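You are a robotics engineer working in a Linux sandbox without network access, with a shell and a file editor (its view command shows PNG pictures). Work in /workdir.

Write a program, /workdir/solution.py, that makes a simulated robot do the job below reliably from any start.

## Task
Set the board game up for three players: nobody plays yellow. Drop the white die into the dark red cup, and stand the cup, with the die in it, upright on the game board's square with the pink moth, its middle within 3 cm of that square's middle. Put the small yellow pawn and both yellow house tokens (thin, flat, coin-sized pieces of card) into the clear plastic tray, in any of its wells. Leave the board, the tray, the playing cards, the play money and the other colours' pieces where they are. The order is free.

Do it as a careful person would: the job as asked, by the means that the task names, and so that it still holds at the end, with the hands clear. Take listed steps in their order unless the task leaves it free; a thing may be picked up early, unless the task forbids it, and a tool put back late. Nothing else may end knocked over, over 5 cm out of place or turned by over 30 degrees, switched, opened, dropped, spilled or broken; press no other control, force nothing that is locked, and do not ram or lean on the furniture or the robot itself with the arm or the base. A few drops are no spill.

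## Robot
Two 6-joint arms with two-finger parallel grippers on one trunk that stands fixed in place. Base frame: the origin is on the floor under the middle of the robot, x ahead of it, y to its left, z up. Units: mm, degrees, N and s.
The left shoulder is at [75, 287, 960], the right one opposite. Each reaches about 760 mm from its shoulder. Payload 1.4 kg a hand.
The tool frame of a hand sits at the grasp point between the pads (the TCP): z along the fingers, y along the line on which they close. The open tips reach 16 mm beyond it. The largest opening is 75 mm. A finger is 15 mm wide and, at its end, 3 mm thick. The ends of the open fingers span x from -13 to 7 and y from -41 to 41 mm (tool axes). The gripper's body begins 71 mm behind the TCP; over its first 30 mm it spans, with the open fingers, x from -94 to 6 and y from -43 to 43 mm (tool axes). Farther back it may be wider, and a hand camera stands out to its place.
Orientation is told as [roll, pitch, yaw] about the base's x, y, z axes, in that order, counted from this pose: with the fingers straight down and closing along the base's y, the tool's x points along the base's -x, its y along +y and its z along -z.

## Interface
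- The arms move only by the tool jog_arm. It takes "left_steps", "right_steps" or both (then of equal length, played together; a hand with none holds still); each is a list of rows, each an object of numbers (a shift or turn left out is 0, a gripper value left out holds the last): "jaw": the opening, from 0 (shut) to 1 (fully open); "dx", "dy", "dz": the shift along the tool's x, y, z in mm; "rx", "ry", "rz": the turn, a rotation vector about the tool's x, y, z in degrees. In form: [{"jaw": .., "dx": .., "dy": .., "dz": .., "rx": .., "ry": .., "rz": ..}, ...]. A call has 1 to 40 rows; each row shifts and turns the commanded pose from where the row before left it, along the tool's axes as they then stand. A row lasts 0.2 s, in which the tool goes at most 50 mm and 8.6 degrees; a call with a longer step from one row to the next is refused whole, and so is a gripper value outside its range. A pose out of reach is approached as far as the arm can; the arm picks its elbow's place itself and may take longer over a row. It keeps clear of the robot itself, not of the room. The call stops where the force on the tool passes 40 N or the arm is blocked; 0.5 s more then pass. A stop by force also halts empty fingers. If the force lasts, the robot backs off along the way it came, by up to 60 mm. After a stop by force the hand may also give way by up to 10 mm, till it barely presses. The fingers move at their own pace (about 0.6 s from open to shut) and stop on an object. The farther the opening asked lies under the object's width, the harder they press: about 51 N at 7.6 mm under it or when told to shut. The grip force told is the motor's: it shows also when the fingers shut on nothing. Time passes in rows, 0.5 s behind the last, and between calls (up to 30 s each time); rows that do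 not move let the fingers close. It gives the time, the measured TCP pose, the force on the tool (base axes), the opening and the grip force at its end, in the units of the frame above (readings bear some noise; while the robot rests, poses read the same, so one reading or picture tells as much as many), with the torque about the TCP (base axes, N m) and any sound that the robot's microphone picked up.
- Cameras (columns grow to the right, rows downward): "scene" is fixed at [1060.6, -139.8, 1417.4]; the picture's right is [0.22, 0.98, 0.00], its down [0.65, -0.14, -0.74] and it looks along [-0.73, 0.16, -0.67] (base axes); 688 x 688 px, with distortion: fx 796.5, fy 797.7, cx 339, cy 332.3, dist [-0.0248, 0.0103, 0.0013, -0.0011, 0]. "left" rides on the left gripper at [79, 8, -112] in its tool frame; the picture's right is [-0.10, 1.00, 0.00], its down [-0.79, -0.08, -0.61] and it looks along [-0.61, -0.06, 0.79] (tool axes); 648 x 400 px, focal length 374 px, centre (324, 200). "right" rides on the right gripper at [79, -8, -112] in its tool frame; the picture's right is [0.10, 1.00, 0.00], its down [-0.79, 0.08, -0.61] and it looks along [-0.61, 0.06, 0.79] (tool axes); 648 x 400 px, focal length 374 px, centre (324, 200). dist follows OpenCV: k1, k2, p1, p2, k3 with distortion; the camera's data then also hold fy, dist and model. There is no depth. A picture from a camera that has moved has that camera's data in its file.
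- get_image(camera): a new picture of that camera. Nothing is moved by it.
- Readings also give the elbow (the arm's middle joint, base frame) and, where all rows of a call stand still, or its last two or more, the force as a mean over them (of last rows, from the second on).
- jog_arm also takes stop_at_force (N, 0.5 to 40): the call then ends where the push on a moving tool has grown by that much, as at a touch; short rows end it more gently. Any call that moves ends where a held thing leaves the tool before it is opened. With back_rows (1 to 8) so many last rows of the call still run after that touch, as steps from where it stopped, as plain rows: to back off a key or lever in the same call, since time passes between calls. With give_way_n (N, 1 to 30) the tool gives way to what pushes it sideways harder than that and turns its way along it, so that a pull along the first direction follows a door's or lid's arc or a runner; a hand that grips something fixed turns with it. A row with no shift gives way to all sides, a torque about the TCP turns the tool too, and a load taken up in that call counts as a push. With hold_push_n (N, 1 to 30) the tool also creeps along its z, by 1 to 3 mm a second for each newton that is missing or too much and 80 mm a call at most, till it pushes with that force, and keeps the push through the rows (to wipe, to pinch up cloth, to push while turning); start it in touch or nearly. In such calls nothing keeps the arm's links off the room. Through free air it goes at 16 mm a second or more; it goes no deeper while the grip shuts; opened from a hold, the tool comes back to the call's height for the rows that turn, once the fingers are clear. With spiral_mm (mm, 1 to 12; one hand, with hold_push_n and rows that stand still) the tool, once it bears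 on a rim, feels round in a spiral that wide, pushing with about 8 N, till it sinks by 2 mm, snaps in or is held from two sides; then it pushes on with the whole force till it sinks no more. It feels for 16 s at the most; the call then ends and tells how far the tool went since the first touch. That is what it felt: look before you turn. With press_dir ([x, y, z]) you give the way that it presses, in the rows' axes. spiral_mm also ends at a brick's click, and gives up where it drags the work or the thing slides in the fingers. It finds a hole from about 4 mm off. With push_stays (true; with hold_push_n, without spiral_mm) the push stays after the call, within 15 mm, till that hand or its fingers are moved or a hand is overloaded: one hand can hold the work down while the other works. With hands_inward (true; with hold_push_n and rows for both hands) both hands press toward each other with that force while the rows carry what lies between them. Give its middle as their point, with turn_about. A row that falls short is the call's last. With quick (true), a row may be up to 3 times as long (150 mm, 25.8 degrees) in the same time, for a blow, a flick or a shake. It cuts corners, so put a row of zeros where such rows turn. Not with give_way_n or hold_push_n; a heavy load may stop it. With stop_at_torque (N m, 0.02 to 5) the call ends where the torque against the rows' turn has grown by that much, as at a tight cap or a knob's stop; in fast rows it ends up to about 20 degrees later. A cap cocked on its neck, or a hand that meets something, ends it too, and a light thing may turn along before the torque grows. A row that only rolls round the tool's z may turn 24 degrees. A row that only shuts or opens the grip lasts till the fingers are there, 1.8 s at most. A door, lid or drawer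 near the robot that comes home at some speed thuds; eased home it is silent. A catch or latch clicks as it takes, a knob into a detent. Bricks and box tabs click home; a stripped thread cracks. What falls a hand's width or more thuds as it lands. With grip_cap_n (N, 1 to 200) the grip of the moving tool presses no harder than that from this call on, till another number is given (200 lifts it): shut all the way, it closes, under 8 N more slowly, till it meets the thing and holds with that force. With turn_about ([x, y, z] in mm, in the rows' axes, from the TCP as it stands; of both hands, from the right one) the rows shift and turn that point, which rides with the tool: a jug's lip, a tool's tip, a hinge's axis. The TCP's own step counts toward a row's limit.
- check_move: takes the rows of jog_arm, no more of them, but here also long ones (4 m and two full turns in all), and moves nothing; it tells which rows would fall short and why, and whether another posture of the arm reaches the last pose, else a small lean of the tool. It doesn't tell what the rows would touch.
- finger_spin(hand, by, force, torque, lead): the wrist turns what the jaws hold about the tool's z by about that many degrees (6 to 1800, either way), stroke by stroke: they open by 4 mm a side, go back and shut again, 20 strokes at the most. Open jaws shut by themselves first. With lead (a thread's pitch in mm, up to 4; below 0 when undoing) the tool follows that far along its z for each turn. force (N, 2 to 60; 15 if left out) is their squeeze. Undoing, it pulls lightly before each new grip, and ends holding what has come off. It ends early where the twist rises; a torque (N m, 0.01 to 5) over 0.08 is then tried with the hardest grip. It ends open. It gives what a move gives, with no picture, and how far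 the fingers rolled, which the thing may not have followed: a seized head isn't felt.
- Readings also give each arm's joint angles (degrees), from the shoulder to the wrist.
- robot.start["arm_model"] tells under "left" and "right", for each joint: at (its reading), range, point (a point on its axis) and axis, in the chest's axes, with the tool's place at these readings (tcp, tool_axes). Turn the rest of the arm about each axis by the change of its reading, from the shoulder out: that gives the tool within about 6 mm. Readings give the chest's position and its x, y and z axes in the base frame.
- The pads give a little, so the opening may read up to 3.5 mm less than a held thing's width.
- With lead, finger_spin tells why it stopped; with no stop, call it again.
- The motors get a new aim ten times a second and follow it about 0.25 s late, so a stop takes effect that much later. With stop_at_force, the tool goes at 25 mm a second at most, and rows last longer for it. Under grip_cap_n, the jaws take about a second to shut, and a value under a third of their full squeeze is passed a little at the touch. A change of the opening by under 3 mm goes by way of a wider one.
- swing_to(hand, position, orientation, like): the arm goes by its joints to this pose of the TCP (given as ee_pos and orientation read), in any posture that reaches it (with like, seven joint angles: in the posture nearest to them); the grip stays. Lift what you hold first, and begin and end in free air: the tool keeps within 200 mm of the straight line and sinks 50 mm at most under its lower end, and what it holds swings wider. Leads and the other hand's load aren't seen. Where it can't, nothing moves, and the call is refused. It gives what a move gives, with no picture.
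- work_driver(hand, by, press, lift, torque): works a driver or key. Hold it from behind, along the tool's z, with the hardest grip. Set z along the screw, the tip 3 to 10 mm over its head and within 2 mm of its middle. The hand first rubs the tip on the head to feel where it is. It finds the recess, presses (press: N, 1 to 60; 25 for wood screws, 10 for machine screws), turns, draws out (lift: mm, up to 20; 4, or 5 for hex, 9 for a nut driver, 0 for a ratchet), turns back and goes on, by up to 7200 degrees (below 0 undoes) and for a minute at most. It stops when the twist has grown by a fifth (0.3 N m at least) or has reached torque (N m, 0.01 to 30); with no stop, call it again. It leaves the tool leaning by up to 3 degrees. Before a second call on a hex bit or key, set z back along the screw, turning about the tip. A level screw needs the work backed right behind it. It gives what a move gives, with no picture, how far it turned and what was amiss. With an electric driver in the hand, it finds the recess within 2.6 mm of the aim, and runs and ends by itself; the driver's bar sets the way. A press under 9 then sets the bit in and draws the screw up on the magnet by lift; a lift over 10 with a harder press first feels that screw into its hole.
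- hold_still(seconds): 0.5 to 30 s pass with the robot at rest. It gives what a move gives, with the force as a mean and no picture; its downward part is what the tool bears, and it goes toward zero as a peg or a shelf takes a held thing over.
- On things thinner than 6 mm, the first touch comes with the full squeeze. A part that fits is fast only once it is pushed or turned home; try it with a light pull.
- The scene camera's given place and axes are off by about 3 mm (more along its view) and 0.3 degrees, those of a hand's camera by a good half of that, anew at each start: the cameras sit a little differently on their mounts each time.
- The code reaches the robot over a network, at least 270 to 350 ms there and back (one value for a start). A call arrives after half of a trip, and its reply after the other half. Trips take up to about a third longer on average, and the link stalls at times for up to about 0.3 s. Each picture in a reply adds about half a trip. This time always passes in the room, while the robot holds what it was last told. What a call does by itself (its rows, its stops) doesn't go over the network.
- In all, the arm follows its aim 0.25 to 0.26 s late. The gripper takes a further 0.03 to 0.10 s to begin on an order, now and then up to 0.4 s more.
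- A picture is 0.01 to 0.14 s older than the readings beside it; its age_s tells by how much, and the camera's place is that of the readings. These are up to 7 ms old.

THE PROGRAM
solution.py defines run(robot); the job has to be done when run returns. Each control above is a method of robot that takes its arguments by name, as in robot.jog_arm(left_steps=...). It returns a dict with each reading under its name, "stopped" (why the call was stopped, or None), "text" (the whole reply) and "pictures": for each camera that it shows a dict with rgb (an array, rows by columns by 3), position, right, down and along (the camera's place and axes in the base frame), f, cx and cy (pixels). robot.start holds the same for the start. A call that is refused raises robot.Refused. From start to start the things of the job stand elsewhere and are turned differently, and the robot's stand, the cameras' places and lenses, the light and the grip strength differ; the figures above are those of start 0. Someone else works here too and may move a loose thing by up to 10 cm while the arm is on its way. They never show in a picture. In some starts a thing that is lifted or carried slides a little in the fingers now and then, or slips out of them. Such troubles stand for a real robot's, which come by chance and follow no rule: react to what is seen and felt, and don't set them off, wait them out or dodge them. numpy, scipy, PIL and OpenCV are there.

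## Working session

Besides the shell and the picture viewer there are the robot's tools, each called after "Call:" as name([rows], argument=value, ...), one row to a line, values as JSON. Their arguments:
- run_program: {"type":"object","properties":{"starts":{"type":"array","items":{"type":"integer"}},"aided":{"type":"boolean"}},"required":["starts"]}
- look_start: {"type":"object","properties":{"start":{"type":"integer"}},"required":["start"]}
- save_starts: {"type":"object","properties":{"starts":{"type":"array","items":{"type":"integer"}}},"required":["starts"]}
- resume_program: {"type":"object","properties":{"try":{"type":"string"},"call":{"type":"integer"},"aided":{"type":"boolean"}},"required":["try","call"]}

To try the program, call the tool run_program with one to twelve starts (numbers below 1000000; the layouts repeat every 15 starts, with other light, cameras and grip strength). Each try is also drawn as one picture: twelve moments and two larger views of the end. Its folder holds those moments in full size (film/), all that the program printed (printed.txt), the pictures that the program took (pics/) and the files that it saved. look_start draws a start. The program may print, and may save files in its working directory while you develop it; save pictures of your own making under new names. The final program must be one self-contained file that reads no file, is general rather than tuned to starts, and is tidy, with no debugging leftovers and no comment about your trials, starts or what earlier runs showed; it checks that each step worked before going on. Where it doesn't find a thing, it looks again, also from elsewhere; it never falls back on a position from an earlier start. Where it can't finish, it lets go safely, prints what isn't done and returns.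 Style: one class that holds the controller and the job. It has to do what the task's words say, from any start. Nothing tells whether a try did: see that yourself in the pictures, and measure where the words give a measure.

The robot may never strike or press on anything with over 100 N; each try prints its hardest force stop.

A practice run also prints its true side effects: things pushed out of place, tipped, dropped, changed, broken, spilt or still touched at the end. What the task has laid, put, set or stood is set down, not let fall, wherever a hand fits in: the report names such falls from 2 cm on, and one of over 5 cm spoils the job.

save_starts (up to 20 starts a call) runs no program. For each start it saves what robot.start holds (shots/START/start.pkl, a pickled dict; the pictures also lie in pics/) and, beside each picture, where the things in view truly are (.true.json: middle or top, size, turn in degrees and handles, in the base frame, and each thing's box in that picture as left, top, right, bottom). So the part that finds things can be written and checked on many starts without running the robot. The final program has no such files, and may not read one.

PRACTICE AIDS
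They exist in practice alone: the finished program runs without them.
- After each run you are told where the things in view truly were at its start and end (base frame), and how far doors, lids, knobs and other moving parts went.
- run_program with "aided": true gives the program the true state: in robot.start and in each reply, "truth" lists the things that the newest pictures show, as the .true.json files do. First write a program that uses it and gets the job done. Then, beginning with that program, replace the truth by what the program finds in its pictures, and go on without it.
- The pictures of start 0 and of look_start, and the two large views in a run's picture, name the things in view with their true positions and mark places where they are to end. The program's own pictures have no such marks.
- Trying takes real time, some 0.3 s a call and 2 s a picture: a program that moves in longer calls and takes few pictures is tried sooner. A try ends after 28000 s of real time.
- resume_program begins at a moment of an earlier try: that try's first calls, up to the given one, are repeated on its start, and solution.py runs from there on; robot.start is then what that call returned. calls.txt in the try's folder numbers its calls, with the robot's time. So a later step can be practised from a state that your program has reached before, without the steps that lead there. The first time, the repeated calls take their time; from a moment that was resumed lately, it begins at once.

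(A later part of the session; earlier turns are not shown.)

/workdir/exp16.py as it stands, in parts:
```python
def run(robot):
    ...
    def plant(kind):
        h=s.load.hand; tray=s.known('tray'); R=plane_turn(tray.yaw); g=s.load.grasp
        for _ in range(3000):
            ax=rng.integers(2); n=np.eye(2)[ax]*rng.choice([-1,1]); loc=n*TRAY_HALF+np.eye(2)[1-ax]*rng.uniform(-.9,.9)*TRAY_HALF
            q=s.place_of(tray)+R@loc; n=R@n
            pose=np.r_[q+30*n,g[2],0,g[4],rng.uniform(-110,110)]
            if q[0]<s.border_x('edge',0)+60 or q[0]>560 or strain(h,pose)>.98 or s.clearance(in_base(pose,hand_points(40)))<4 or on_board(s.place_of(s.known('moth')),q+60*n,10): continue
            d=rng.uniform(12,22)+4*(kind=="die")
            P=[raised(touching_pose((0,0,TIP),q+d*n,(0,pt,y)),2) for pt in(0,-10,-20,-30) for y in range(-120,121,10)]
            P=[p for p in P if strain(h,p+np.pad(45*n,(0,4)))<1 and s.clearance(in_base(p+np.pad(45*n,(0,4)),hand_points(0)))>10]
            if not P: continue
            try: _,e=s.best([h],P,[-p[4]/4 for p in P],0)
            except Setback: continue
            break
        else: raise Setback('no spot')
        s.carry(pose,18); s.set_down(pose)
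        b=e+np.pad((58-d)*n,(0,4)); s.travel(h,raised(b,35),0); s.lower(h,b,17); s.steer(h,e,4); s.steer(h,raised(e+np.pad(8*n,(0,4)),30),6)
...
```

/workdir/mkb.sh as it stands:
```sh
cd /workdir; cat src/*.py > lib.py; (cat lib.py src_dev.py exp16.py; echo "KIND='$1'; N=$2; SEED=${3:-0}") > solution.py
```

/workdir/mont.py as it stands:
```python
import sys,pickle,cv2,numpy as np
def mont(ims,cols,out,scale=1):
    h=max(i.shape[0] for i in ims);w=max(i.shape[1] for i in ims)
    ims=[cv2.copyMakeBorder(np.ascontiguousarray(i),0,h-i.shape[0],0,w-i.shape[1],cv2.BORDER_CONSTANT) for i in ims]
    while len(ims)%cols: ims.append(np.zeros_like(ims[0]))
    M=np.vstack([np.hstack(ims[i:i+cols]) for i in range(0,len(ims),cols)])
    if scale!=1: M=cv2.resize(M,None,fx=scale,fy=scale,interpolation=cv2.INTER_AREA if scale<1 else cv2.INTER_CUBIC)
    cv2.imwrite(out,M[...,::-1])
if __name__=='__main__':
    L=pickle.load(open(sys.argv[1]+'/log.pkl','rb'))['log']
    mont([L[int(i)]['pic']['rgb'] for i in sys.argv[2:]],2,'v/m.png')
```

Call:
run_program(starts=[182,183,188], aided=true)

```text
start 182: the program ran to its end; ended at 375 s after 179 calls; force stops 0; side effects: yellow pawn is still touched; picture: runs/061_start182/film.png
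truly, at the start (base frame, mm): die middle [371.0, 4.0, 746.0], turned -86.0 degrees; dice cup middle [363.0, -83.0, 778.0], turned 0.0 degrees; pink moth square top [495.0, -219.0, 741.0], turned -90.0 degrees; yellow pawn middle [375.0, 53.0, 745.0], turned -90.0 degrees; clear game tray middle [543.0, 106.0, 753.0], turned 159.0 degrees; yellow house token middle [375.0, 177.0, 740.0], turned -112.0 degrees; yellow house token middle [378.0, 275.0, 740.0], turned -34.0 degrees; yellow-backed silver whale card middle [403.0, -247.0, 746.0]; yellow-backed white egret card middle [403.0, -247.0, 745.0]; yellow-backed golden moth card middle [400.0, -247.0, 744.0]; yellow-backed red crane card middle [402.0, -248.0, 745.0]; yellow-backed night moth card middle [399.0, -247.0, 743.0]; yellow-backed sand crab card middle [397.0, -249.0, 742.0]; yellow-backed speckled hen card middle [401.0, -250.0, 744.0]; yellow-backed purple crab card middle [393.0, -249.0, 740.0]; yellow-backed turtle card middle [395.0, -251.0, 741.0]
truly, at the end (base frame, mm): die middle [371.0, 4.0, 746.0], turned -86.0 degrees; dice cup middle [363.0, -83.0, 778.0], turned 1.0 degrees; pink moth square top [495.0, -219.0, 741.0], turned -90.0 degrees; yellow pawn middle [477.0, 229.0, 758.0], turned -130.0 degrees; clear game tray middle [548.0, 112.0, 753.0], turned 156.0 degrees; yellow house token middle [375.0, 177.0, 740.0], turned -112.0 degrees; yellow house token middle [378.0, 275.0, 740.0], turned -34.0 degrees; blue-backed golden carp card middle [404.0, -352.0, 746.0]; blue-backed pink moth card middle [399.0, -347.0, 740.0]; blue-backed blue whale card middle [402.0, -343.0, 741.0]; blue-backed squid card middle [400.0, -357.0, 741.0]; blue-backed golden pheasant card middle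 [407.0, -353.0, 745.0]; blue-backed green carp card middle [407.0, -348.0, 745.0]; blue-backed green snail card middle [405.0, -342.0, 742.0]; blue-backed grey heron card middle [407.0, -344.0, 744.0]; blue-backed yellow fish card middle [403.0, -359.0, 742.0]
[375  53 745] rim44 tray[543 106] | GRIP[543 106  | 
 | [480 -20 745] rim9 tray[543 107] | slide(y15 [-0.9 -0.5] [  0 -20 -20]) | [476 -17 745] rim8 tray[543 107] | slide(y349 [-1.  -0.1] [  0 -30  70]) | [465 -10 745] rim5 tray[543 107] | slide(y346 [-1. -0.] [  0 -30  70]) | [449  -3 745] rim4 tray[543 107] | slide(y346 [-1. -0.] [  0 -20 -20]) | [444   4 745] rim4 tray[544 110] | slide(y345 [-1.  0.] [ 12   0 -30]) | [407  15 745] rim10 tray[544 111] | slide(y338 [-0.8  0.6] [  0   0 -40]) | [378  45 745] rim34 tray[546 114] | GRIP[546 114  | 
 | [484 228 745] rim12 tray[548 112] | GRIP[548 112  |

start 183: the program ran to its end; ended at 214 s after 112 calls; force stops 0; side effects: yellow pawn is still touched; picture: runs/061_start183/film.png
truly, at the start (base frame, mm): die middle [383.0, -22.0, 746.0], turned 19.0 degrees; dice cup middle [365.0, -142.0, 778.0], turned 155.0 degrees; pink moth square top [495.0, -218.0, 741.0], turned -90.0 degrees; yellow pawn middle [375.0, 53.0, 745.0], turned -90.0 degrees; clear game tray middle [562.0, 87.0, 753.0], turned -1.0 degrees; yellow house token middle [406.0, 180.0, 740.0], turned -148.0 degrees; yellow house token middle [400.0, 359.0, 740.0], turned -128.0 degrees; yellow-backed silver whale card middle [403.0, -246.0, 746.0]; yellow-backed golden moth card middle [401.0, -247.0, 744.0]; yellow-backed night moth card middle [400.0, -247.0, 743.0]; yellow-backed red crane card middle [403.0, -248.0, 745.0]; yellow-backed sand crab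 card middle [398.0, -249.0, 742.0]; yellow-backed purple crab card middle [394.0, -249.0, 740.0]; yellow-backed turtle card middle [396.0, -251.0, 741.0]; yellow-backed speckled hen card middle [402.0, -250.0, 744.0]; yellow-backed starfish card middle [407.0, -253.0, 742.0]
truly, at the end (base frame, mm): die middle [383.0, -22.0, 746.0], turned 19.0 degrees; dice cup middle [365.0, -142.0, 778.0], turned 155.0 degrees; pink moth square top [495.0, -218.0, 741.0], turned -90.0 degrees; yellow pawn middle [457.0, 76.0, 758.0], turned 104.0 degrees; clear game tray middle [569.0, 86.0, 753.0], turned 0.0 degrees; yellow house token middle [406.0, 180.0, 740.0], turned -148.0 degrees; yellow house token middle [400.0, 359.0, 740.0], turned -128.0 degrees; yellow-backed silver whale card middle [403.0, -246.0, 746.0]; yellow-backed golden moth card middle [401.0, -247.0, 744.0]; yellow-backed night moth card middle [400.0, -247.0, 743.0]; yellow-backed red crane card middle [403.0, -248.0, 745.0]; yellow-backed sand crab card middle [398.0, -249.0, 742.0]; yellow-backed speckled hen card middle [402.0, -250.0, 744.0]; yellow-backed purple crab card middle [394.0, -249.0, 740.0]; yellow-backed turtle card middle [396.0, -251.0, 741.0]; yellow-backed starfish card middle [407.0, -253.0, 742.0]
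[375  53 745] rim92 tray[562  87] | GRIP[562  87  | 
 | [459  33 745] rim8 tray[562  87] | slide(y103 [-0.5  0.9] [  0 -30   0]) | [459  38 745] rim9 tray[563  87] | slide(y80 [-0.1  1. ] [  0 -30   0]) | [456  51 745] rim12 tray[563  87] | GRIP[563  87  | 
 | [462  72 745] rim12 tray[568  86] | GRIP[569  86  |

start 188: the program ran to its end; ended at 286 s after 140 calls; force stops 0; side effects: yellow pawn is still touched; picture: runs/061_start188/film.png
truly, at the start (base frame, mm): die middle [398.0, 15.0, 746.0], turned 83.0 degrees; dice cup middle [417.0, -80.0, 778.0], turned 65.0 degrees; pink moth square top [545.0, -168.0, 741.0], turned -90.0 degrees; yellow pawn middle [425.0, 103.0, 745.0], turned -90.0 degrees; clear game tray middle [619.0, 164.0, 753.0], turned -19.0 degrees; yellow house token middle [426.0, 334.0, 740.0], turned -93.0 degrees; yellow house token middle [503.0, 399.0, 740.0], turned 13.0 degrees; yellow-backed purple crab card middle [444.0, -199.0, 740.0]; yellow-backed golden moth card middle [451.0, -197.0, 744.0]; yellow-backed sand crab card middle [448.0, -199.0, 742.0]; yellow-backed night moth card middle [450.0, -197.0, 743.0]; yellow-backed silver whale card middle [453.0, -196.0, 746.0]; yellow-backed turtle card middle [446.0, -201.0, 741.0]; yellow-backed red crane card middle [453.0, -198.0, 745.0]; yellow-backed speckled hen card middle [452.0, -200.0, 744.0]; yellow-backed starfish card middle [457.0, -203.0, 742.0]
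truly, at the end (base frame, mm): die middle [398.0, 15.0, 746.0], turned 83.0 degrees; dice cup middle [417.0, -80.0, 778.0], turned 65.0 degrees; pink moth square top [545.0, -168.0, 741.0], turned -90.0 degrees; yellow pawn middle [487.0, 124.0, 757.0], turned 161.0 degrees; clear game tray middle [624.0, 163.0, 753.0], turned -18.0 degrees; yellow house token middle [426.0, 334.0, 740.0], turned -93.0 degrees; yellow house token middle [503.0, 399.0, 740.0], turned 13.0 degrees; yellow-backed silver whale card middle [453.0, -196.0, 746.0]; yellow-backed white egret card middle [454.0, -197.0, 745.0]; yellow-backed golden moth card middle [451.0, -197.0, 744.0]; yellow-backed night moth card middle [450.0, -197.0, 743.0]; yellow-backed red crane card middle [453.0, -198.0, 745.0]; yellow-backed sand crab card middle [448.0, -199.0, 742.0]; yellow-backed speckled hen card middle [452.0, -200.0, 744.0]; yellow-backed purple crab card middle [444.0, -199.0, 740.0]; yellow-backed turtle card middle [446.0, -201.0, 741.0]
[425 103 745] rim70 tray[619 164] | the pawn is not in the fingers | [404 119 745] rim95 tray[619 164] | GRIP[619 164  | 
 | [509 160 745] rim9 tray[619 164] | slide(y87 [-0.2  1. ] [ 0  0 70]) | [498 171 745] rim26 tray[622 163] | GRIP[622 163  | 
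 | [498 124 745] rim11 tray[622 163] | slide(y78 [-0.1  1. ] [ 0  0 80]) | [495 120 745] rim12 tray[622 163] | GRIP[624 163  |
```

```bash
cd /workdir && sed -i 's/d=rng.uniform(12,22)/d=rng.uniform(12,22)+4*(kind=="die")/' exp16.py && sh mkb.sh die 3 && python -c "import solution"
```

```text
(no output)
```

Call:
run_program(starts=[183,186,188,190], aided=true)

```text
start 183: the program ran to its end; ended at 357 s after 172 calls; force stops 0; side effects: die is still touched; picture: runs/062_start183/film.png
truly, at the start (base frame, mm): die middle [383.0, -22.0, 746.0], turned 19.0 degrees; dice cup middle [365.0, -142.0, 778.0], turned 155.0 degrees; pink moth square top [495.0, -218.0, 741.0], turned -90.0 degrees; yellow pawn middle [375.0, 53.0, 745.0], turned -90.0 degrees; clear game tray middle [562.0, 87.0, 753.0], turned -1.0 degrees; yellow house token middle [406.0, 180.0, 740.0], turned -148.0 degrees; yellow house token middle [400.0, 359.0, 740.0], turned -128.0 degrees; yellow-backed silver whale card middle [403.0, -246.0, 746.0]; yellow-backed golden moth card middle [401.0, -247.0, 744.0]; yellow-backed night moth card middle [400.0, -247.0, 743.0]; yellow-backed red crane card middle [403.0, -248.0, 745.0]; yellow-backed sand crab card middle [398.0, -249.0, 742.0]; yellow-backed purple crab card middle [394.0, -249.0, 740.0]; yellow-backed turtle card middle [396.0, -251.0, 741.0]; yellow-backed speckled hen card middle [402.0, -250.0, 744.0]; yellow-backed starfish card middle [407.0, -253.0, 742.0]
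truly, at the end (base frame, mm): die middle [496.0, 233.0, 758.0], turned -179.0 degrees; dice cup middle [365.0, -142.0, 778.0], turned 155.0 degrees; pink moth square top [495.0, -218.0, 741.0], turned -90.0 degrees; yellow pawn middle [375.0, 53.0, 745.0], turned -90.0 degrees; clear game tray middle [563.0, 87.0, 753.0], turned -1.0 degrees; yellow house token middle [406.0, 180.0, 740.0], turned -148.0 degrees; yellow house token middle [400.0, 359.0, 740.0], turned -128.0 degrees; blue-backed golden carp card middle [405.0, -352.0, 746.0]; blue-backed pink moth card middle [400.0, -347.0, 740.0]; blue-backed blue whale card middle [403.0, -343.0, 741.0]; blue-backed squid card middle [401.0, -357.0, 741.0]; blue-backed golden pheasant card middle [407.0, -353.0, 745.0]; blue-backed green snail card middle [406.0, -342.0, 742.0]; blue-backed green carp card middle [408.0, -348.0, 745.0]; yellow-backed turtle card middle [396.0, -251.0, 741.0]; yellow-backed purple crab card middle [394.0, -249.0, 740.0]
[383 -22 746] rim83 tray[562  87] | GRIP[562  87  | 
 | [462  33 746] rim6 tray[563  87] | slide(y0 [-1.  0.] [   0    0 -100]) | [460  33 746] rim8 tray[563  87] | slide(y0 [-1.  0.] [   0    0 -100]) | [428  35 746] rim40 tray[563  87] | GRIP[563  87  | 
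 | [504 230 746] rim10 tray[563  87] | slide(y0 [-0.2  1. ] [ 0  0 90]) | [501 263 746] rim43 tray[563  87] | GRIP[563  87  | 
 | [500 233 746] rim13 tray[563  87] | GRIP[563  87  |

start 186: the program ran to its end; ended at 527 s after 275 calls; force stops 0; side effects: none; picture: runs/062_start186/film.png
truly, at the start (base frame, mm): die middle [408.0, 30.0, 746.0], turned 131.0 degrees; dice cup middle [416.0, -109.0, 778.0], turned 149.0 degrees; pink moth square top [545.0, -169.0, 741.0], turned -90.0 degrees; yellow pawn middle [425.0, 103.0, 745.0], turned -90.0 degrees; clear game tray middle [576.0, 232.0, 753.0], turned -1.0 degrees; yellow house token middle [393.0, 76.0, 740.0], turned 171.0 degrees; yellow house token middle [447.0, 354.0, 740.0], turned 124.0 degrees; yellow-backed purple crab card middle [443.0, -199.0, 740.0]; yellow-backed golden moth card middle [450.0, -197.0, 744.0]; yellow-backed sand crab card middle [447.0, -199.0, 742.0]; yellow-backed night moth card middle [449.0, -197.0, 743.0]; yellow-backed silver whale card middle [453.0, -197.0, 746.0]; yellow-backed turtle card middle [445.0, -201.0, 741.0]; yellow-backed white egret card middle [453.0, -197.0, 745.0]; yellow-backed red crane card middle [452.0, -198.0, 745.0]; yellow-backed speckled hen card middle [451.0, -200.0, 744.0]
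truly, at the end (base frame, mm): die middle [513.0, 384.0, 746.0], turned 168.0 degrees; dice cup middle [416.0, -109.0, 778.0], turned 149.0 degrees; pink moth square top [545.0, -169.0, 741.0], turned -90.0 degrees; yellow pawn middle [421.0, 42.0, 745.0], turned -164.0 degrees; clear game tray middle [577.0, 232.0, 753.0], turned -1.0 degrees; yellow house token middle [393.0, 76.0, 740.0], turned 171.0 degrees; yellow house token middle [447.0, 354.0, 740.0], turned 124.0 degrees; blue-backed golden carp card middle [454.0, -302.0, 746.0]; blue-backed squid card middle [450.0, -307.0, 741.0]; blue-backed pink moth card middle [449.0, -297.0, 740.0]; blue-backed yellow fish card middle [453.0, -309.0, 742.0]; blue-backed blue whale card middle [452.0, -293.0, 741.0]; blue-backed golden pheasant card middle [457.0, -303.0, 745.0]; blue-backed red beetle card middle [455.0, -307.0, 743.0]; blue-backed green carp card middle [457.0, -298.0, 745.0]; blue-backed brown snail card middle [457.0, -306.0, 744.0]
truly, parts that move: game box lid turns from 0 (shut) to 150 (open) degrees: -0 at the start, -0 to -0 on the way, -0 at the end
[408  30 746] rim73 tray[576 232] | GRIP[576 232  | 
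 | [465 146 746] rim15 tray[576 232] | GRIP[576 232  | 
 | [478 288 746] rim5 tray[576 232] | slide(y0 [-1.  0.] [ 0  0 90]) | [461 288 746] rim23 tray[577 232] | the die is not in the fingers | [464 289 746] rim20 tray[577 232] | GRIP[577 232  | 
 | [538 374 746] rim9 tray[577 232] | slide(y0 [-0.9  0.5] [  0 -20 -10]) | [526 379 746] rim14 tray[577 232] | slide(y165 [-0.8  0.6] [  0 -20 -10]) | [530 380 746] rim15 tray[577 232] | slide(y165 [-0.9  0.5] [  0 -20 -10]) | [534 380 746] rim15 tray[577 232] | slide(y165 [-0.9  0.5] [  0 -20 -10]) | [539 380 746] rim15 tray[577 232] | slide(y165 [-0.9  0.3] [  0 -20 -10]) | [543 379 746] rim14 tray[577 232] | slide(y165 [-0.9  0.3] [  0 -20 -10]) | [546 379 746] rim14 tray[577 232] | slide(y165 [-1.   0.2] [  0 -20 -10]) |

start 188: the program crashed; ended at 215 s after 108 calls; force stops 0; side effects: none; picture: runs/062_start188/film.png
truly, at the start (base frame, mm): die middle [398.0, 15.0, 746.0], turned 83.0 degrees; dice cup middle [417.0, -80.0, 778.0], turned 65.0 degrees; pink moth square top [545.0, -168.0, 741.0], turned -90.0 degrees; yellow pawn middle [425.0, 103.0, 745.0], turned -90.0 degrees; clear game tray middle [619.0, 164.0, 753.0], turned -19.0 degrees; yellow house token middle [426.0, 334.0, 740.0], turned -93.0 degrees; yellow house token middle [503.0, 399.0, 740.0], turned 13.0 degrees; yellow-backed purple crab card middle [444.0, -199.0, 740.0]; yellow-backed golden moth card middle [451.0, -197.0, 744.0]; yellow-backed sand crab card middle [448.0, -199.0, 742.0]; yellow-backed night moth card middle [450.0, -197.0, 743.0]; yellow-backed silver whale card middle [453.0, -196.0, 746.0]; yellow-backed turtle card middle [446.0, -201.0, 741.0]; yellow-backed red crane card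 middle [453.0, -198.0, 745.0]; yellow-backed speckled hen card middle [452.0, -200.0, 744.0]; yellow-backed starfish card middle [457.0, -203.0, 742.0]
truly, at the end (base frame, mm): 
[398  15 746] rim81 tray[619 164] | GRIP[619 164  | 
 | [512 159 746] rim6 tray[619 164] | slide(y70 [-0.9  0.3] [ 0  0 70]) | [501 163 746] rim17 tray[619 164] | GRIP[619 164  | 
 | [497 123 746] rim8 tray[619 164] | slide(y55 [-0.9  0.3] [ 0  0 70])
Traceback (most recent call last):
  File "solution.py", line 1584, in run
    ok=grab(KIND); res.append('\n')
  File "solution.py", line 1550, in grab
    s.withdraw(); s.look('scene'); res.append(truth(kind)); s.approach=None
                                              ~~~~~^^^^^^
  File "solution.py", line 1544, in truth
    tr=[t for t in T if t['name']=='clear game tray'][0]; t=[t for t in T if t['name']==_NAMES[kind]]
       ~~~~~~~~~~~~~~~~~~~~~~~~~~~~~~~~~~~~~~~~~~~~~~^^^
IndexError: list index out of range

start 190: the program ran to its end; ended at 413 s after 203 calls; force stops 0; side effects: dice cup tipped; picture: runs/062_start190/film.png
truly, at the start (base frame, mm): die middle [431.0, 24.0, 746.0], turned 47.0 degrees; dice cup middle [432.0, -68.0, 778.0], turned 123.0 degrees; pink moth square top [545.0, -169.0, 741.0], turned -90.0 degrees; yellow pawn middle [425.0, 103.0, 745.0], turned -90.0 degrees; clear game tray middle [601.0, 94.0, 753.0], turned 4.0 degrees; yellow house token middle [410.0, 147.0, 740.0], turned 94.0 degrees; yellow house token middle [457.0, 400.0, 740.0], turned -156.0 degrees; yellow-backed golden moth card middle [450.0, -197.0, 744.0]; yellow-backed purple crab card middle [443.0, -199.0, 740.0]; yellow-backed night moth card middle [449.0, -197.0, 743.0]; yellow-backed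 silver whale card middle [453.0, -197.0, 746.0]; yellow-backed sand crab card middle [447.0, -199.0, 742.0]; yellow-backed white egret card middle [453.0, -197.0, 745.0]; yellow-backed turtle card middle [445.0, -201.0, 741.0]; yellow-backed red crane card middle [452.0, -198.0, 745.0]; yellow-backed speckled hen card middle [451.0, -200.0, 744.0]
truly, at the end (base frame, mm): die middle [501.0, -21.0, 746.0], turned 97.0 degrees; dice cup middle [432.0, -51.0, 769.0], turned 167.0 degrees; pink moth square top [545.0, -169.0, 741.0], turned -90.0 degrees; yellow pawn middle [425.0, 103.0, 745.0], turned -90.0 degrees; clear game tray middle [619.0, 95.0, 753.0], turned 9.0 degrees; yellow house token middle [410.0, 147.0, 740.0], turned 94.0 degrees; yellow house token middle [457.0, 400.0, 740.0], turned -156.0 degrees; yellow-backed silver whale card middle [453.0, -197.0, 746.0]; yellow-backed white egret card middle [453.0, -197.0, 745.0]; yellow-backed golden moth card middle [450.0, -197.0, 744.0]; yellow-backed night moth card middle [449.0, -197.0, 743.0]; yellow-backed red crane card middle [452.0, -198.0, 745.0]; yellow-backed sand crab card middle [447.0, -199.0, 742.0]; yellow-backed speckled hen card middle [451.0, -200.0, 744.0]; yellow-backed purple crab card middle [443.0, -199.0, 740.0]; yellow-backed turtle card middle [445.0, -201.0, 741.0]
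[431  24 746] rim80 tray[601  94] | GRIP[601  94  | 
 | [511  30 746] rim6 tray[606  94] | slide(y5 [-0.9  0.5] [  0 -30 -10]) | the fingers did not get down onto the di | [511  30 746] rim8 tray[608  93] | slide(y5 [-0.9  0.5] [  0 -30 -60]) | [514  28 746] rim5 tray[608  93] | slide(y5 [-0.9  0.5] [  0 -30 -70]) | [512  19 746] rim10 tray[609  93] | slide(y0 [-0.9  0.5] [  0 -30 -70]) | [501  20 746] rim21 tray[609  93] | GRIP[609  93  | 
 | [530  -1 746] rim5 tray[617  94] | no hand can take the die to its place | [530  -1 746] rim5 tray[617  94] | no hand can take the die to its place | [530  -1 746] rim5 tray[617  94] | slide(y10 [-0.9 -0.5] [  0 -30 -50]) | [530  -5 746] rim9 tray[619  94] | slide(y0 [-0.9 -0.5] [  0 -30  70]) | [530  -4 746] rim9 tray[619  94] | no hand can take the die to its place | [530  -4 746] rim9 tray[619  94] | slide(y5 [-0.9 -0.5] [  0 -30  60]) | [501 -21 746] rim41 tray[619  95] | no die is in sight |
```

```bash
cd /workdir && python - <<'E'
import cv2,numpy as np,glob
from mont import mont
ims=[]
def add(f):
    im=cv2.imread(f)[...,::-1]
    if 'scene' in f: im=im[200:600,20:668]
    im=cv2.resize((255*(im/255.)**.7).astype(np.uint8),(648,400)); cv2.putText(im,f[14:],(3,20),0,.7,(255,255,0),2); ims.append(im)
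for f in sorted(glob.glob('runs/062_start188/pics/*.png'))[-3:]+sorted(glob.glob('runs/062_start188/film/*'))[-1:]: add(f)
F=sorted(glob.glob('runs/062_start190/pics/*.png')); print([f[-13:] for f in F[-12:]])
for f in F[-8:]: add(f)
mont(ims,4,'v/m.png',.7)
E
tail -22 runs/062_start190/dev.txt | cut -c1-120;  tail -5 runs/062_start188/dev.txt | cut -c1-220
```

```text
['206_scene.png', '207_scene.png', '208_scene.png', '209_scene.png', '211_right.png', '214_right.png', '217_right.png', '221_right.png', '228_right.png', '233_scene.png', '234_scene.png', '236_right.png']
== pick die
[37 scene t=358.1] 
     moth[ 543. -171.] s0.53 e[-2.4 -2.2] | tray[617.  90.]8 s0.79 e[-2.1 -4. ] | token[412. 144.] s1.03 e[ 1.8 -3.2] | 
== pick die
[38 right t=368.3] [443. -45. 878.  -0. -32.  19.]
     token[414. 144.] s0.93 e[ 3.6 -3.3] | pawn[428. 101.]89 s0.89 e[ 2.9 -1.7] | die[533.  -4.]10 s0.79 e[3.2 0.2]   un
[39 right t=373.2] [523.  -6. 819.  -0. -31.  20.]
     die[533.  -5.]5 s0.80 e[ 3.3 -1. ]   unseen: ['moth', 'tray', 'token', 'token', 'pawn', 'upended token'] 0.7s
[40 right t=378.9] [498. -89. 868.   2. -28.  69.]
     die[533.  -5.]10 s0.79 e[ 2.8 -1.3]   unseen: ['moth', 'tray', 'token', 'token', 'pawn', 'upended token'] 0.8s
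[41 right t=383.6] [527. -14. 819.  -0. -31.  60.]
     die[533.  -5.]5 s0.80 e[ 2.5 -0.9]   unseen: ['moth', 'tray', 'token', 'token', 'pawn', 'upended token'] 0.8s
== slide die [532.5  -4.9] [-0.9 -0.5]
  lower right [525.6 -12.3 770.4   0.  -30.   60. ] miss [ 2.1  0.9  2.4 -0.3 -0.   0. ] lag [ 3.1  0.2  8.3 -0.2 -0.5  
  touch [ 2.1  1.3 -4.7 -0.4 -0.5  0.2] lag 13.6
[42 right t=396.8] [501. -28. 817.  -2. -32.  61.]
     die[504. -19.]5 s0.83 e[3.1 1.7]   unseen: ['moth', 'tray', 'token', 'token', 'pawn', 'upended token'] 0.7s
[43 scene t=405.6] 
     moth[ 544. -169.] s0.53 e[-1.5 -0.5] | tray[619.  91.]9 s0.78 e[-0.2 -4.5] | token[414. 144.] s0.93 e[ 3.9 -3. ] | 
== pick die
[44 right t=412.1] [427. -31. 879.  -0. -27.   5.]
     moth[ 544. -169.] s0.53 e[-1.2 -0.5]   unseen: ['tray', 'token', 'token', 'pawn', 'upended token'] 0.8s
  touch [ 0.   0.  -0.3  0.  -0.   0. ] lag 10.2
[17 left t=204.7] [451. 141. 817.   1.   1.  70.]
        unseen: ['cup', 'moth', 'tray', 'token', 'token', 'pawn'] 0.8s
[18 scene t=211.3] 
     cup[417. -80.] s0.94 | moth[ 544. -168.] s1.00 | tray[623. 165.]341 s0.79 | token[505. 399.] s0.61 | token[428. 334.] s0.66 | pawn[427. 103.]91 s0.97 | die[487. 130.]155 s0.78 | upended token[ 371. -360.]0 s1.00   u
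```

View /workdir/v/m.png

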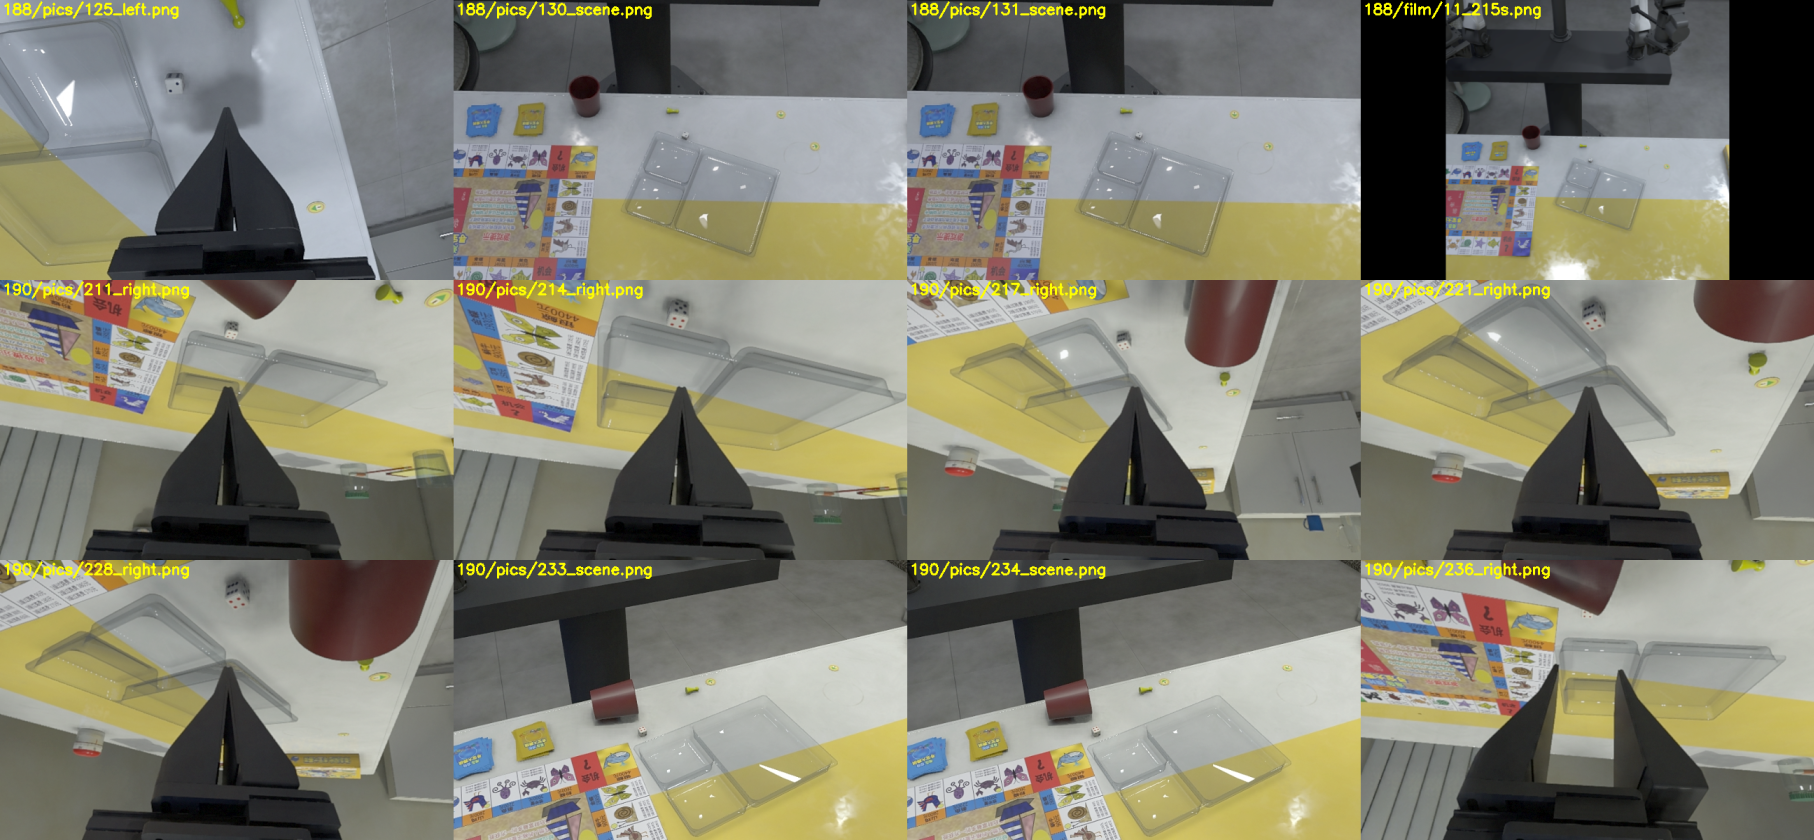

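```bash
cd /workdir && ls runs/062_start190 | head && ls runs/062_start190/pics | grep scene | grep png | tr '\n' ' ' && wc -l src/*.py && grep -n -i "cup" runs/062_start190/dev.txt | head -60
```

```text
calls.txt
dev.txt
film
film.png
pics
printed.txt
solution.py
000_scene.png 003_scene.png 004_scene.png 030_scene.png 053_scene.png 054_scene.png 071_scene.png 072_scene.png 092_scene.png 093_scene.png 112_scene.png 113_scene.png 130_scene.png 131_scene.png 143_scene.png 163_scene.png 164_scene.png 165_scene.png 166_scene.png 167_scene.png 168_scene.png 187_scene.png 188_scene.png 206_scene.png 207_scene.png 208_scene.png 209_scene.png 233_scene.png 234_scene.png   178 src/10_head.py
  441 src/20_vision.py
   66 src/30_kinds.py
  777 src/40_ctrl.py
 1462 total
2:     cup[424. -64.] s0.97 e[-7.9  4.2] | moth[ 540. -164.] s0.62 e[-4.9  4.7] | tray[597.  98.]3 s0.80 e[-3.7  4.1] | token[405. 152.] s0.60 e[-4.6  5. ] | token[452. 407.] s0.54 e[-5.4  6.6] | pawn[419. 109.]90 s0.81 e[-5.5  5.6] | die[426.  29.]45 s0.85 e[-4.9  4.6]   unseen: [] 2.5s
5:     pawn[428. 102.]92 s0.88 e[ 3.  -0.8] | die[433.  24.]45 s0.86 e[ 2.4 -0.1]   unseen: ['cup', 'moth', 'tray', 'token', 'token'] 0.8s
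7:     die[437.  12.]50 s0.91 e[  5.6 -12.4]   unseen: ['cup', 'moth', 'tray', 'token', 'token', 'pawn'] 0.9s
9:     die[435.  13.]50 s0.88 e[  4.5 -10.6]   unseen: ['cup', 'moth', 'tray', 'token', 'token', 'pawn'] 1.0s
11:     die[436.  13.]45 s0.91 e[  5.  -10.8]   unseen: ['cup', 'moth', 'tray', 'token', 'token', 'pawn'] 0.8s
21:     cup[429. -73.] s0.96 e[-3.  -5.2] | moth[ 544. -173.] s1.00 e[-1.1 -4.1] | tray[606.  88.]5 s0.80 e[-0.3 -6.1] | token[412. 140.] s0.60 e[ 2.  -6.7] | token[459. 391.] s0.54 e[ 2.2 -8.9] | pawn[427.  97.]92 s0.88 e[ 1.7 -5.8]   unseen: [] 2.3s
23:     cup[430. -73.] s0.90 e[-1.8 -4.8] | token[411. 141.] s1.04 e[ 0.7 -6.1] | pawn[425.  98.]90 s0.85 e[ 0.4 -5.4] | die[511.  25.]5 s0.86 e[ 0.4 -5.3]   unseen: ['moth', 'tray', 'token'] 1.1s
26:     die[512.  26.]5 s0.88 e[ 0.6 -4.2]   unseen: ['cup', 'moth', 'tray', 'token', 'token', 'pawn'] 0.9s
28:     die[512.  26.]5 s0.91 e[ 1. -4.]   unseen: ['cup', 'moth', 'tray', 'token', 'token', 'pawn'] 0.9s
32:     cup[430. -72.] s0.90 e[-2.3 -4. ] | moth[ 543. -173.] s1.00 e[-1.9 -3.7] | tray[606.  88.]4 s0.79 e[-1.7 -4.8] | token[410. 142.] s1.04 e[ 0.1 -5.5] | token[457. 393.] s0.54 e[ 0.3 -6.9] | pawn[425.  98.]90 s0.85 e[-0.3 -4.8]   unseen: ['die'] 2.3s
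35:     die[513.  25.]5 s0.88 e[ 1.7 -4.7] | die[548. -39.]135 s0.79 e[ 37.1 -69. ]   unseen: ['cup', 'moth', 'tray', 'token', 'token', 'pawn'] 1.0s
37:     die[513.  24.]5 s0.88 e[ 1.6 -5.7]   unseen: ['cup', 'moth', 'tray', 'token', 'token', 'pawn', 'die'] 0.9s
42:     die[517.  18.]5 s0.89 e[  2.8 -10.4] | upended token[379.  -6.]0 s1.00 e[ -31.  -152.7]   unseen: ['cup', 'moth', 'tray', 'token', 'token', 'pawn', 'die'] 0.8s
44:     cup[430. -73.] s0.90 e[-1.9 -4.7] | moth[ 543. -173.] s1.00 e[-1.9 -4.2] | tray[608.  87.]4 s0.79 e[-0.5 -6.4] | token[411. 140.] s1.04 e[ 1.5 -6.9] | token[459. 391.] s0.54 e[ 2.2 -9.4] | pawn[426.  97.]90 s0.85 e[ 0.7 -5.8]   unseen: ['die', 'die', 'upended token'] 2.3s
47:     die[515.  20.]5 s0.87 e[ 1.4 -8.3]   unseen: ['cup', 'moth', 'tray', 'token', 'token', 'pawn', 'die', 'upended token'] 0.9s
49:     die[515.  19.]5 s0.89 e[ 1.3 -8.8] | upended token[384. -34.]0 s1.00 e[ -26.3 -180.6]   unseen: ['cup', 'moth', 'tray', 'token', 'token', 'pawn', 'die', 'upended token'] 0.8s
54:     die[514.   9.]0 s0.91 e[ 1.9 -9.9]   unseen: ['cup', 'moth', 'tray', 'token', 'token', 'pawn', 'die', 'upended token', 'upended token'] 0.8s
56:     cup[430. -73.] s0.90 e[-2.2 -4.9] | moth[ 543. -173.] s1.00 e[-2.  -4.4] | tray[609.  86.]5 s0.78 e[-0.5 -6.8] | token[411. 140.] s1.04 e[ 1.5 -7.1] | token[459. 390.] s0.54 e[ 2.2 -9.8] | pawn[426.  97.]90 s0.85 e[ 0.6 -6. ]   unseen: ['die', 'upended token', 'upended token', 'die'] 2.3s
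59:     die[513.  11.]0 s0.91 e[ 1.2 -8.1]   unseen: ['cup', 'moth', 'tray', 'token', 'token', 'pawn', 'die', 'upended token', 'upended token'] 1.0s
61:     upended token[383. -36.]0 s1.00 e[ -27.5 -183.1] | die[513.  11.]0 s0.88 e[ 1.1 -8.5]   unseen: ['cup', 'moth', 'tray', 'token', 'token', 'pawn', 'die', 'upended token'] 0.9s
66:     die[503.  10.]80 s0.88 e[ 1.8 -9.6]   unseen: ['cup', 'moth', 'tray', 'token', 'token', 'pawn', 'die', 'upended token', 'upended token'] 0.9s
68:     cup[430. -73.] s0.90 e[-2.2 -5.3] | moth[ 543. -174.] s1.00 e[-1.8 -4.7] | tray[609.  86.]4 s0.78 e[ 0.1 -7.3] | token[412. 139.] s1.04 e[ 1.5 -7.6] | token[459. 390.] s0.54 e[  2.4 -10.3] | pawn[426.  97.]90 s0.85 e[ 0.7 -6.4] | die[502.  13.]80 s0.88 e[ 0.7 -7.1]   unseen: ['die', 'upended token', 'upended token'] 2.3s
71:     die[501.  15.]85 s0.88 e[ 0.  -4.6] | die[572.  51.]100 s0.79 e[71.5 30.9]   unseen: ['cup', 'moth', 'tray', 'token', 'token', 'pawn', 'die', 'upended token', 'upended token'] 0.8s
73:     die[504.  17.]85 s0.80 e[ 3.1 -3.1]   unseen: ['cup', 'moth', 'tray', 'token', 'token', 'pawn', 'die', 'upended token', 'upended token', 'die'] 0.8s
```

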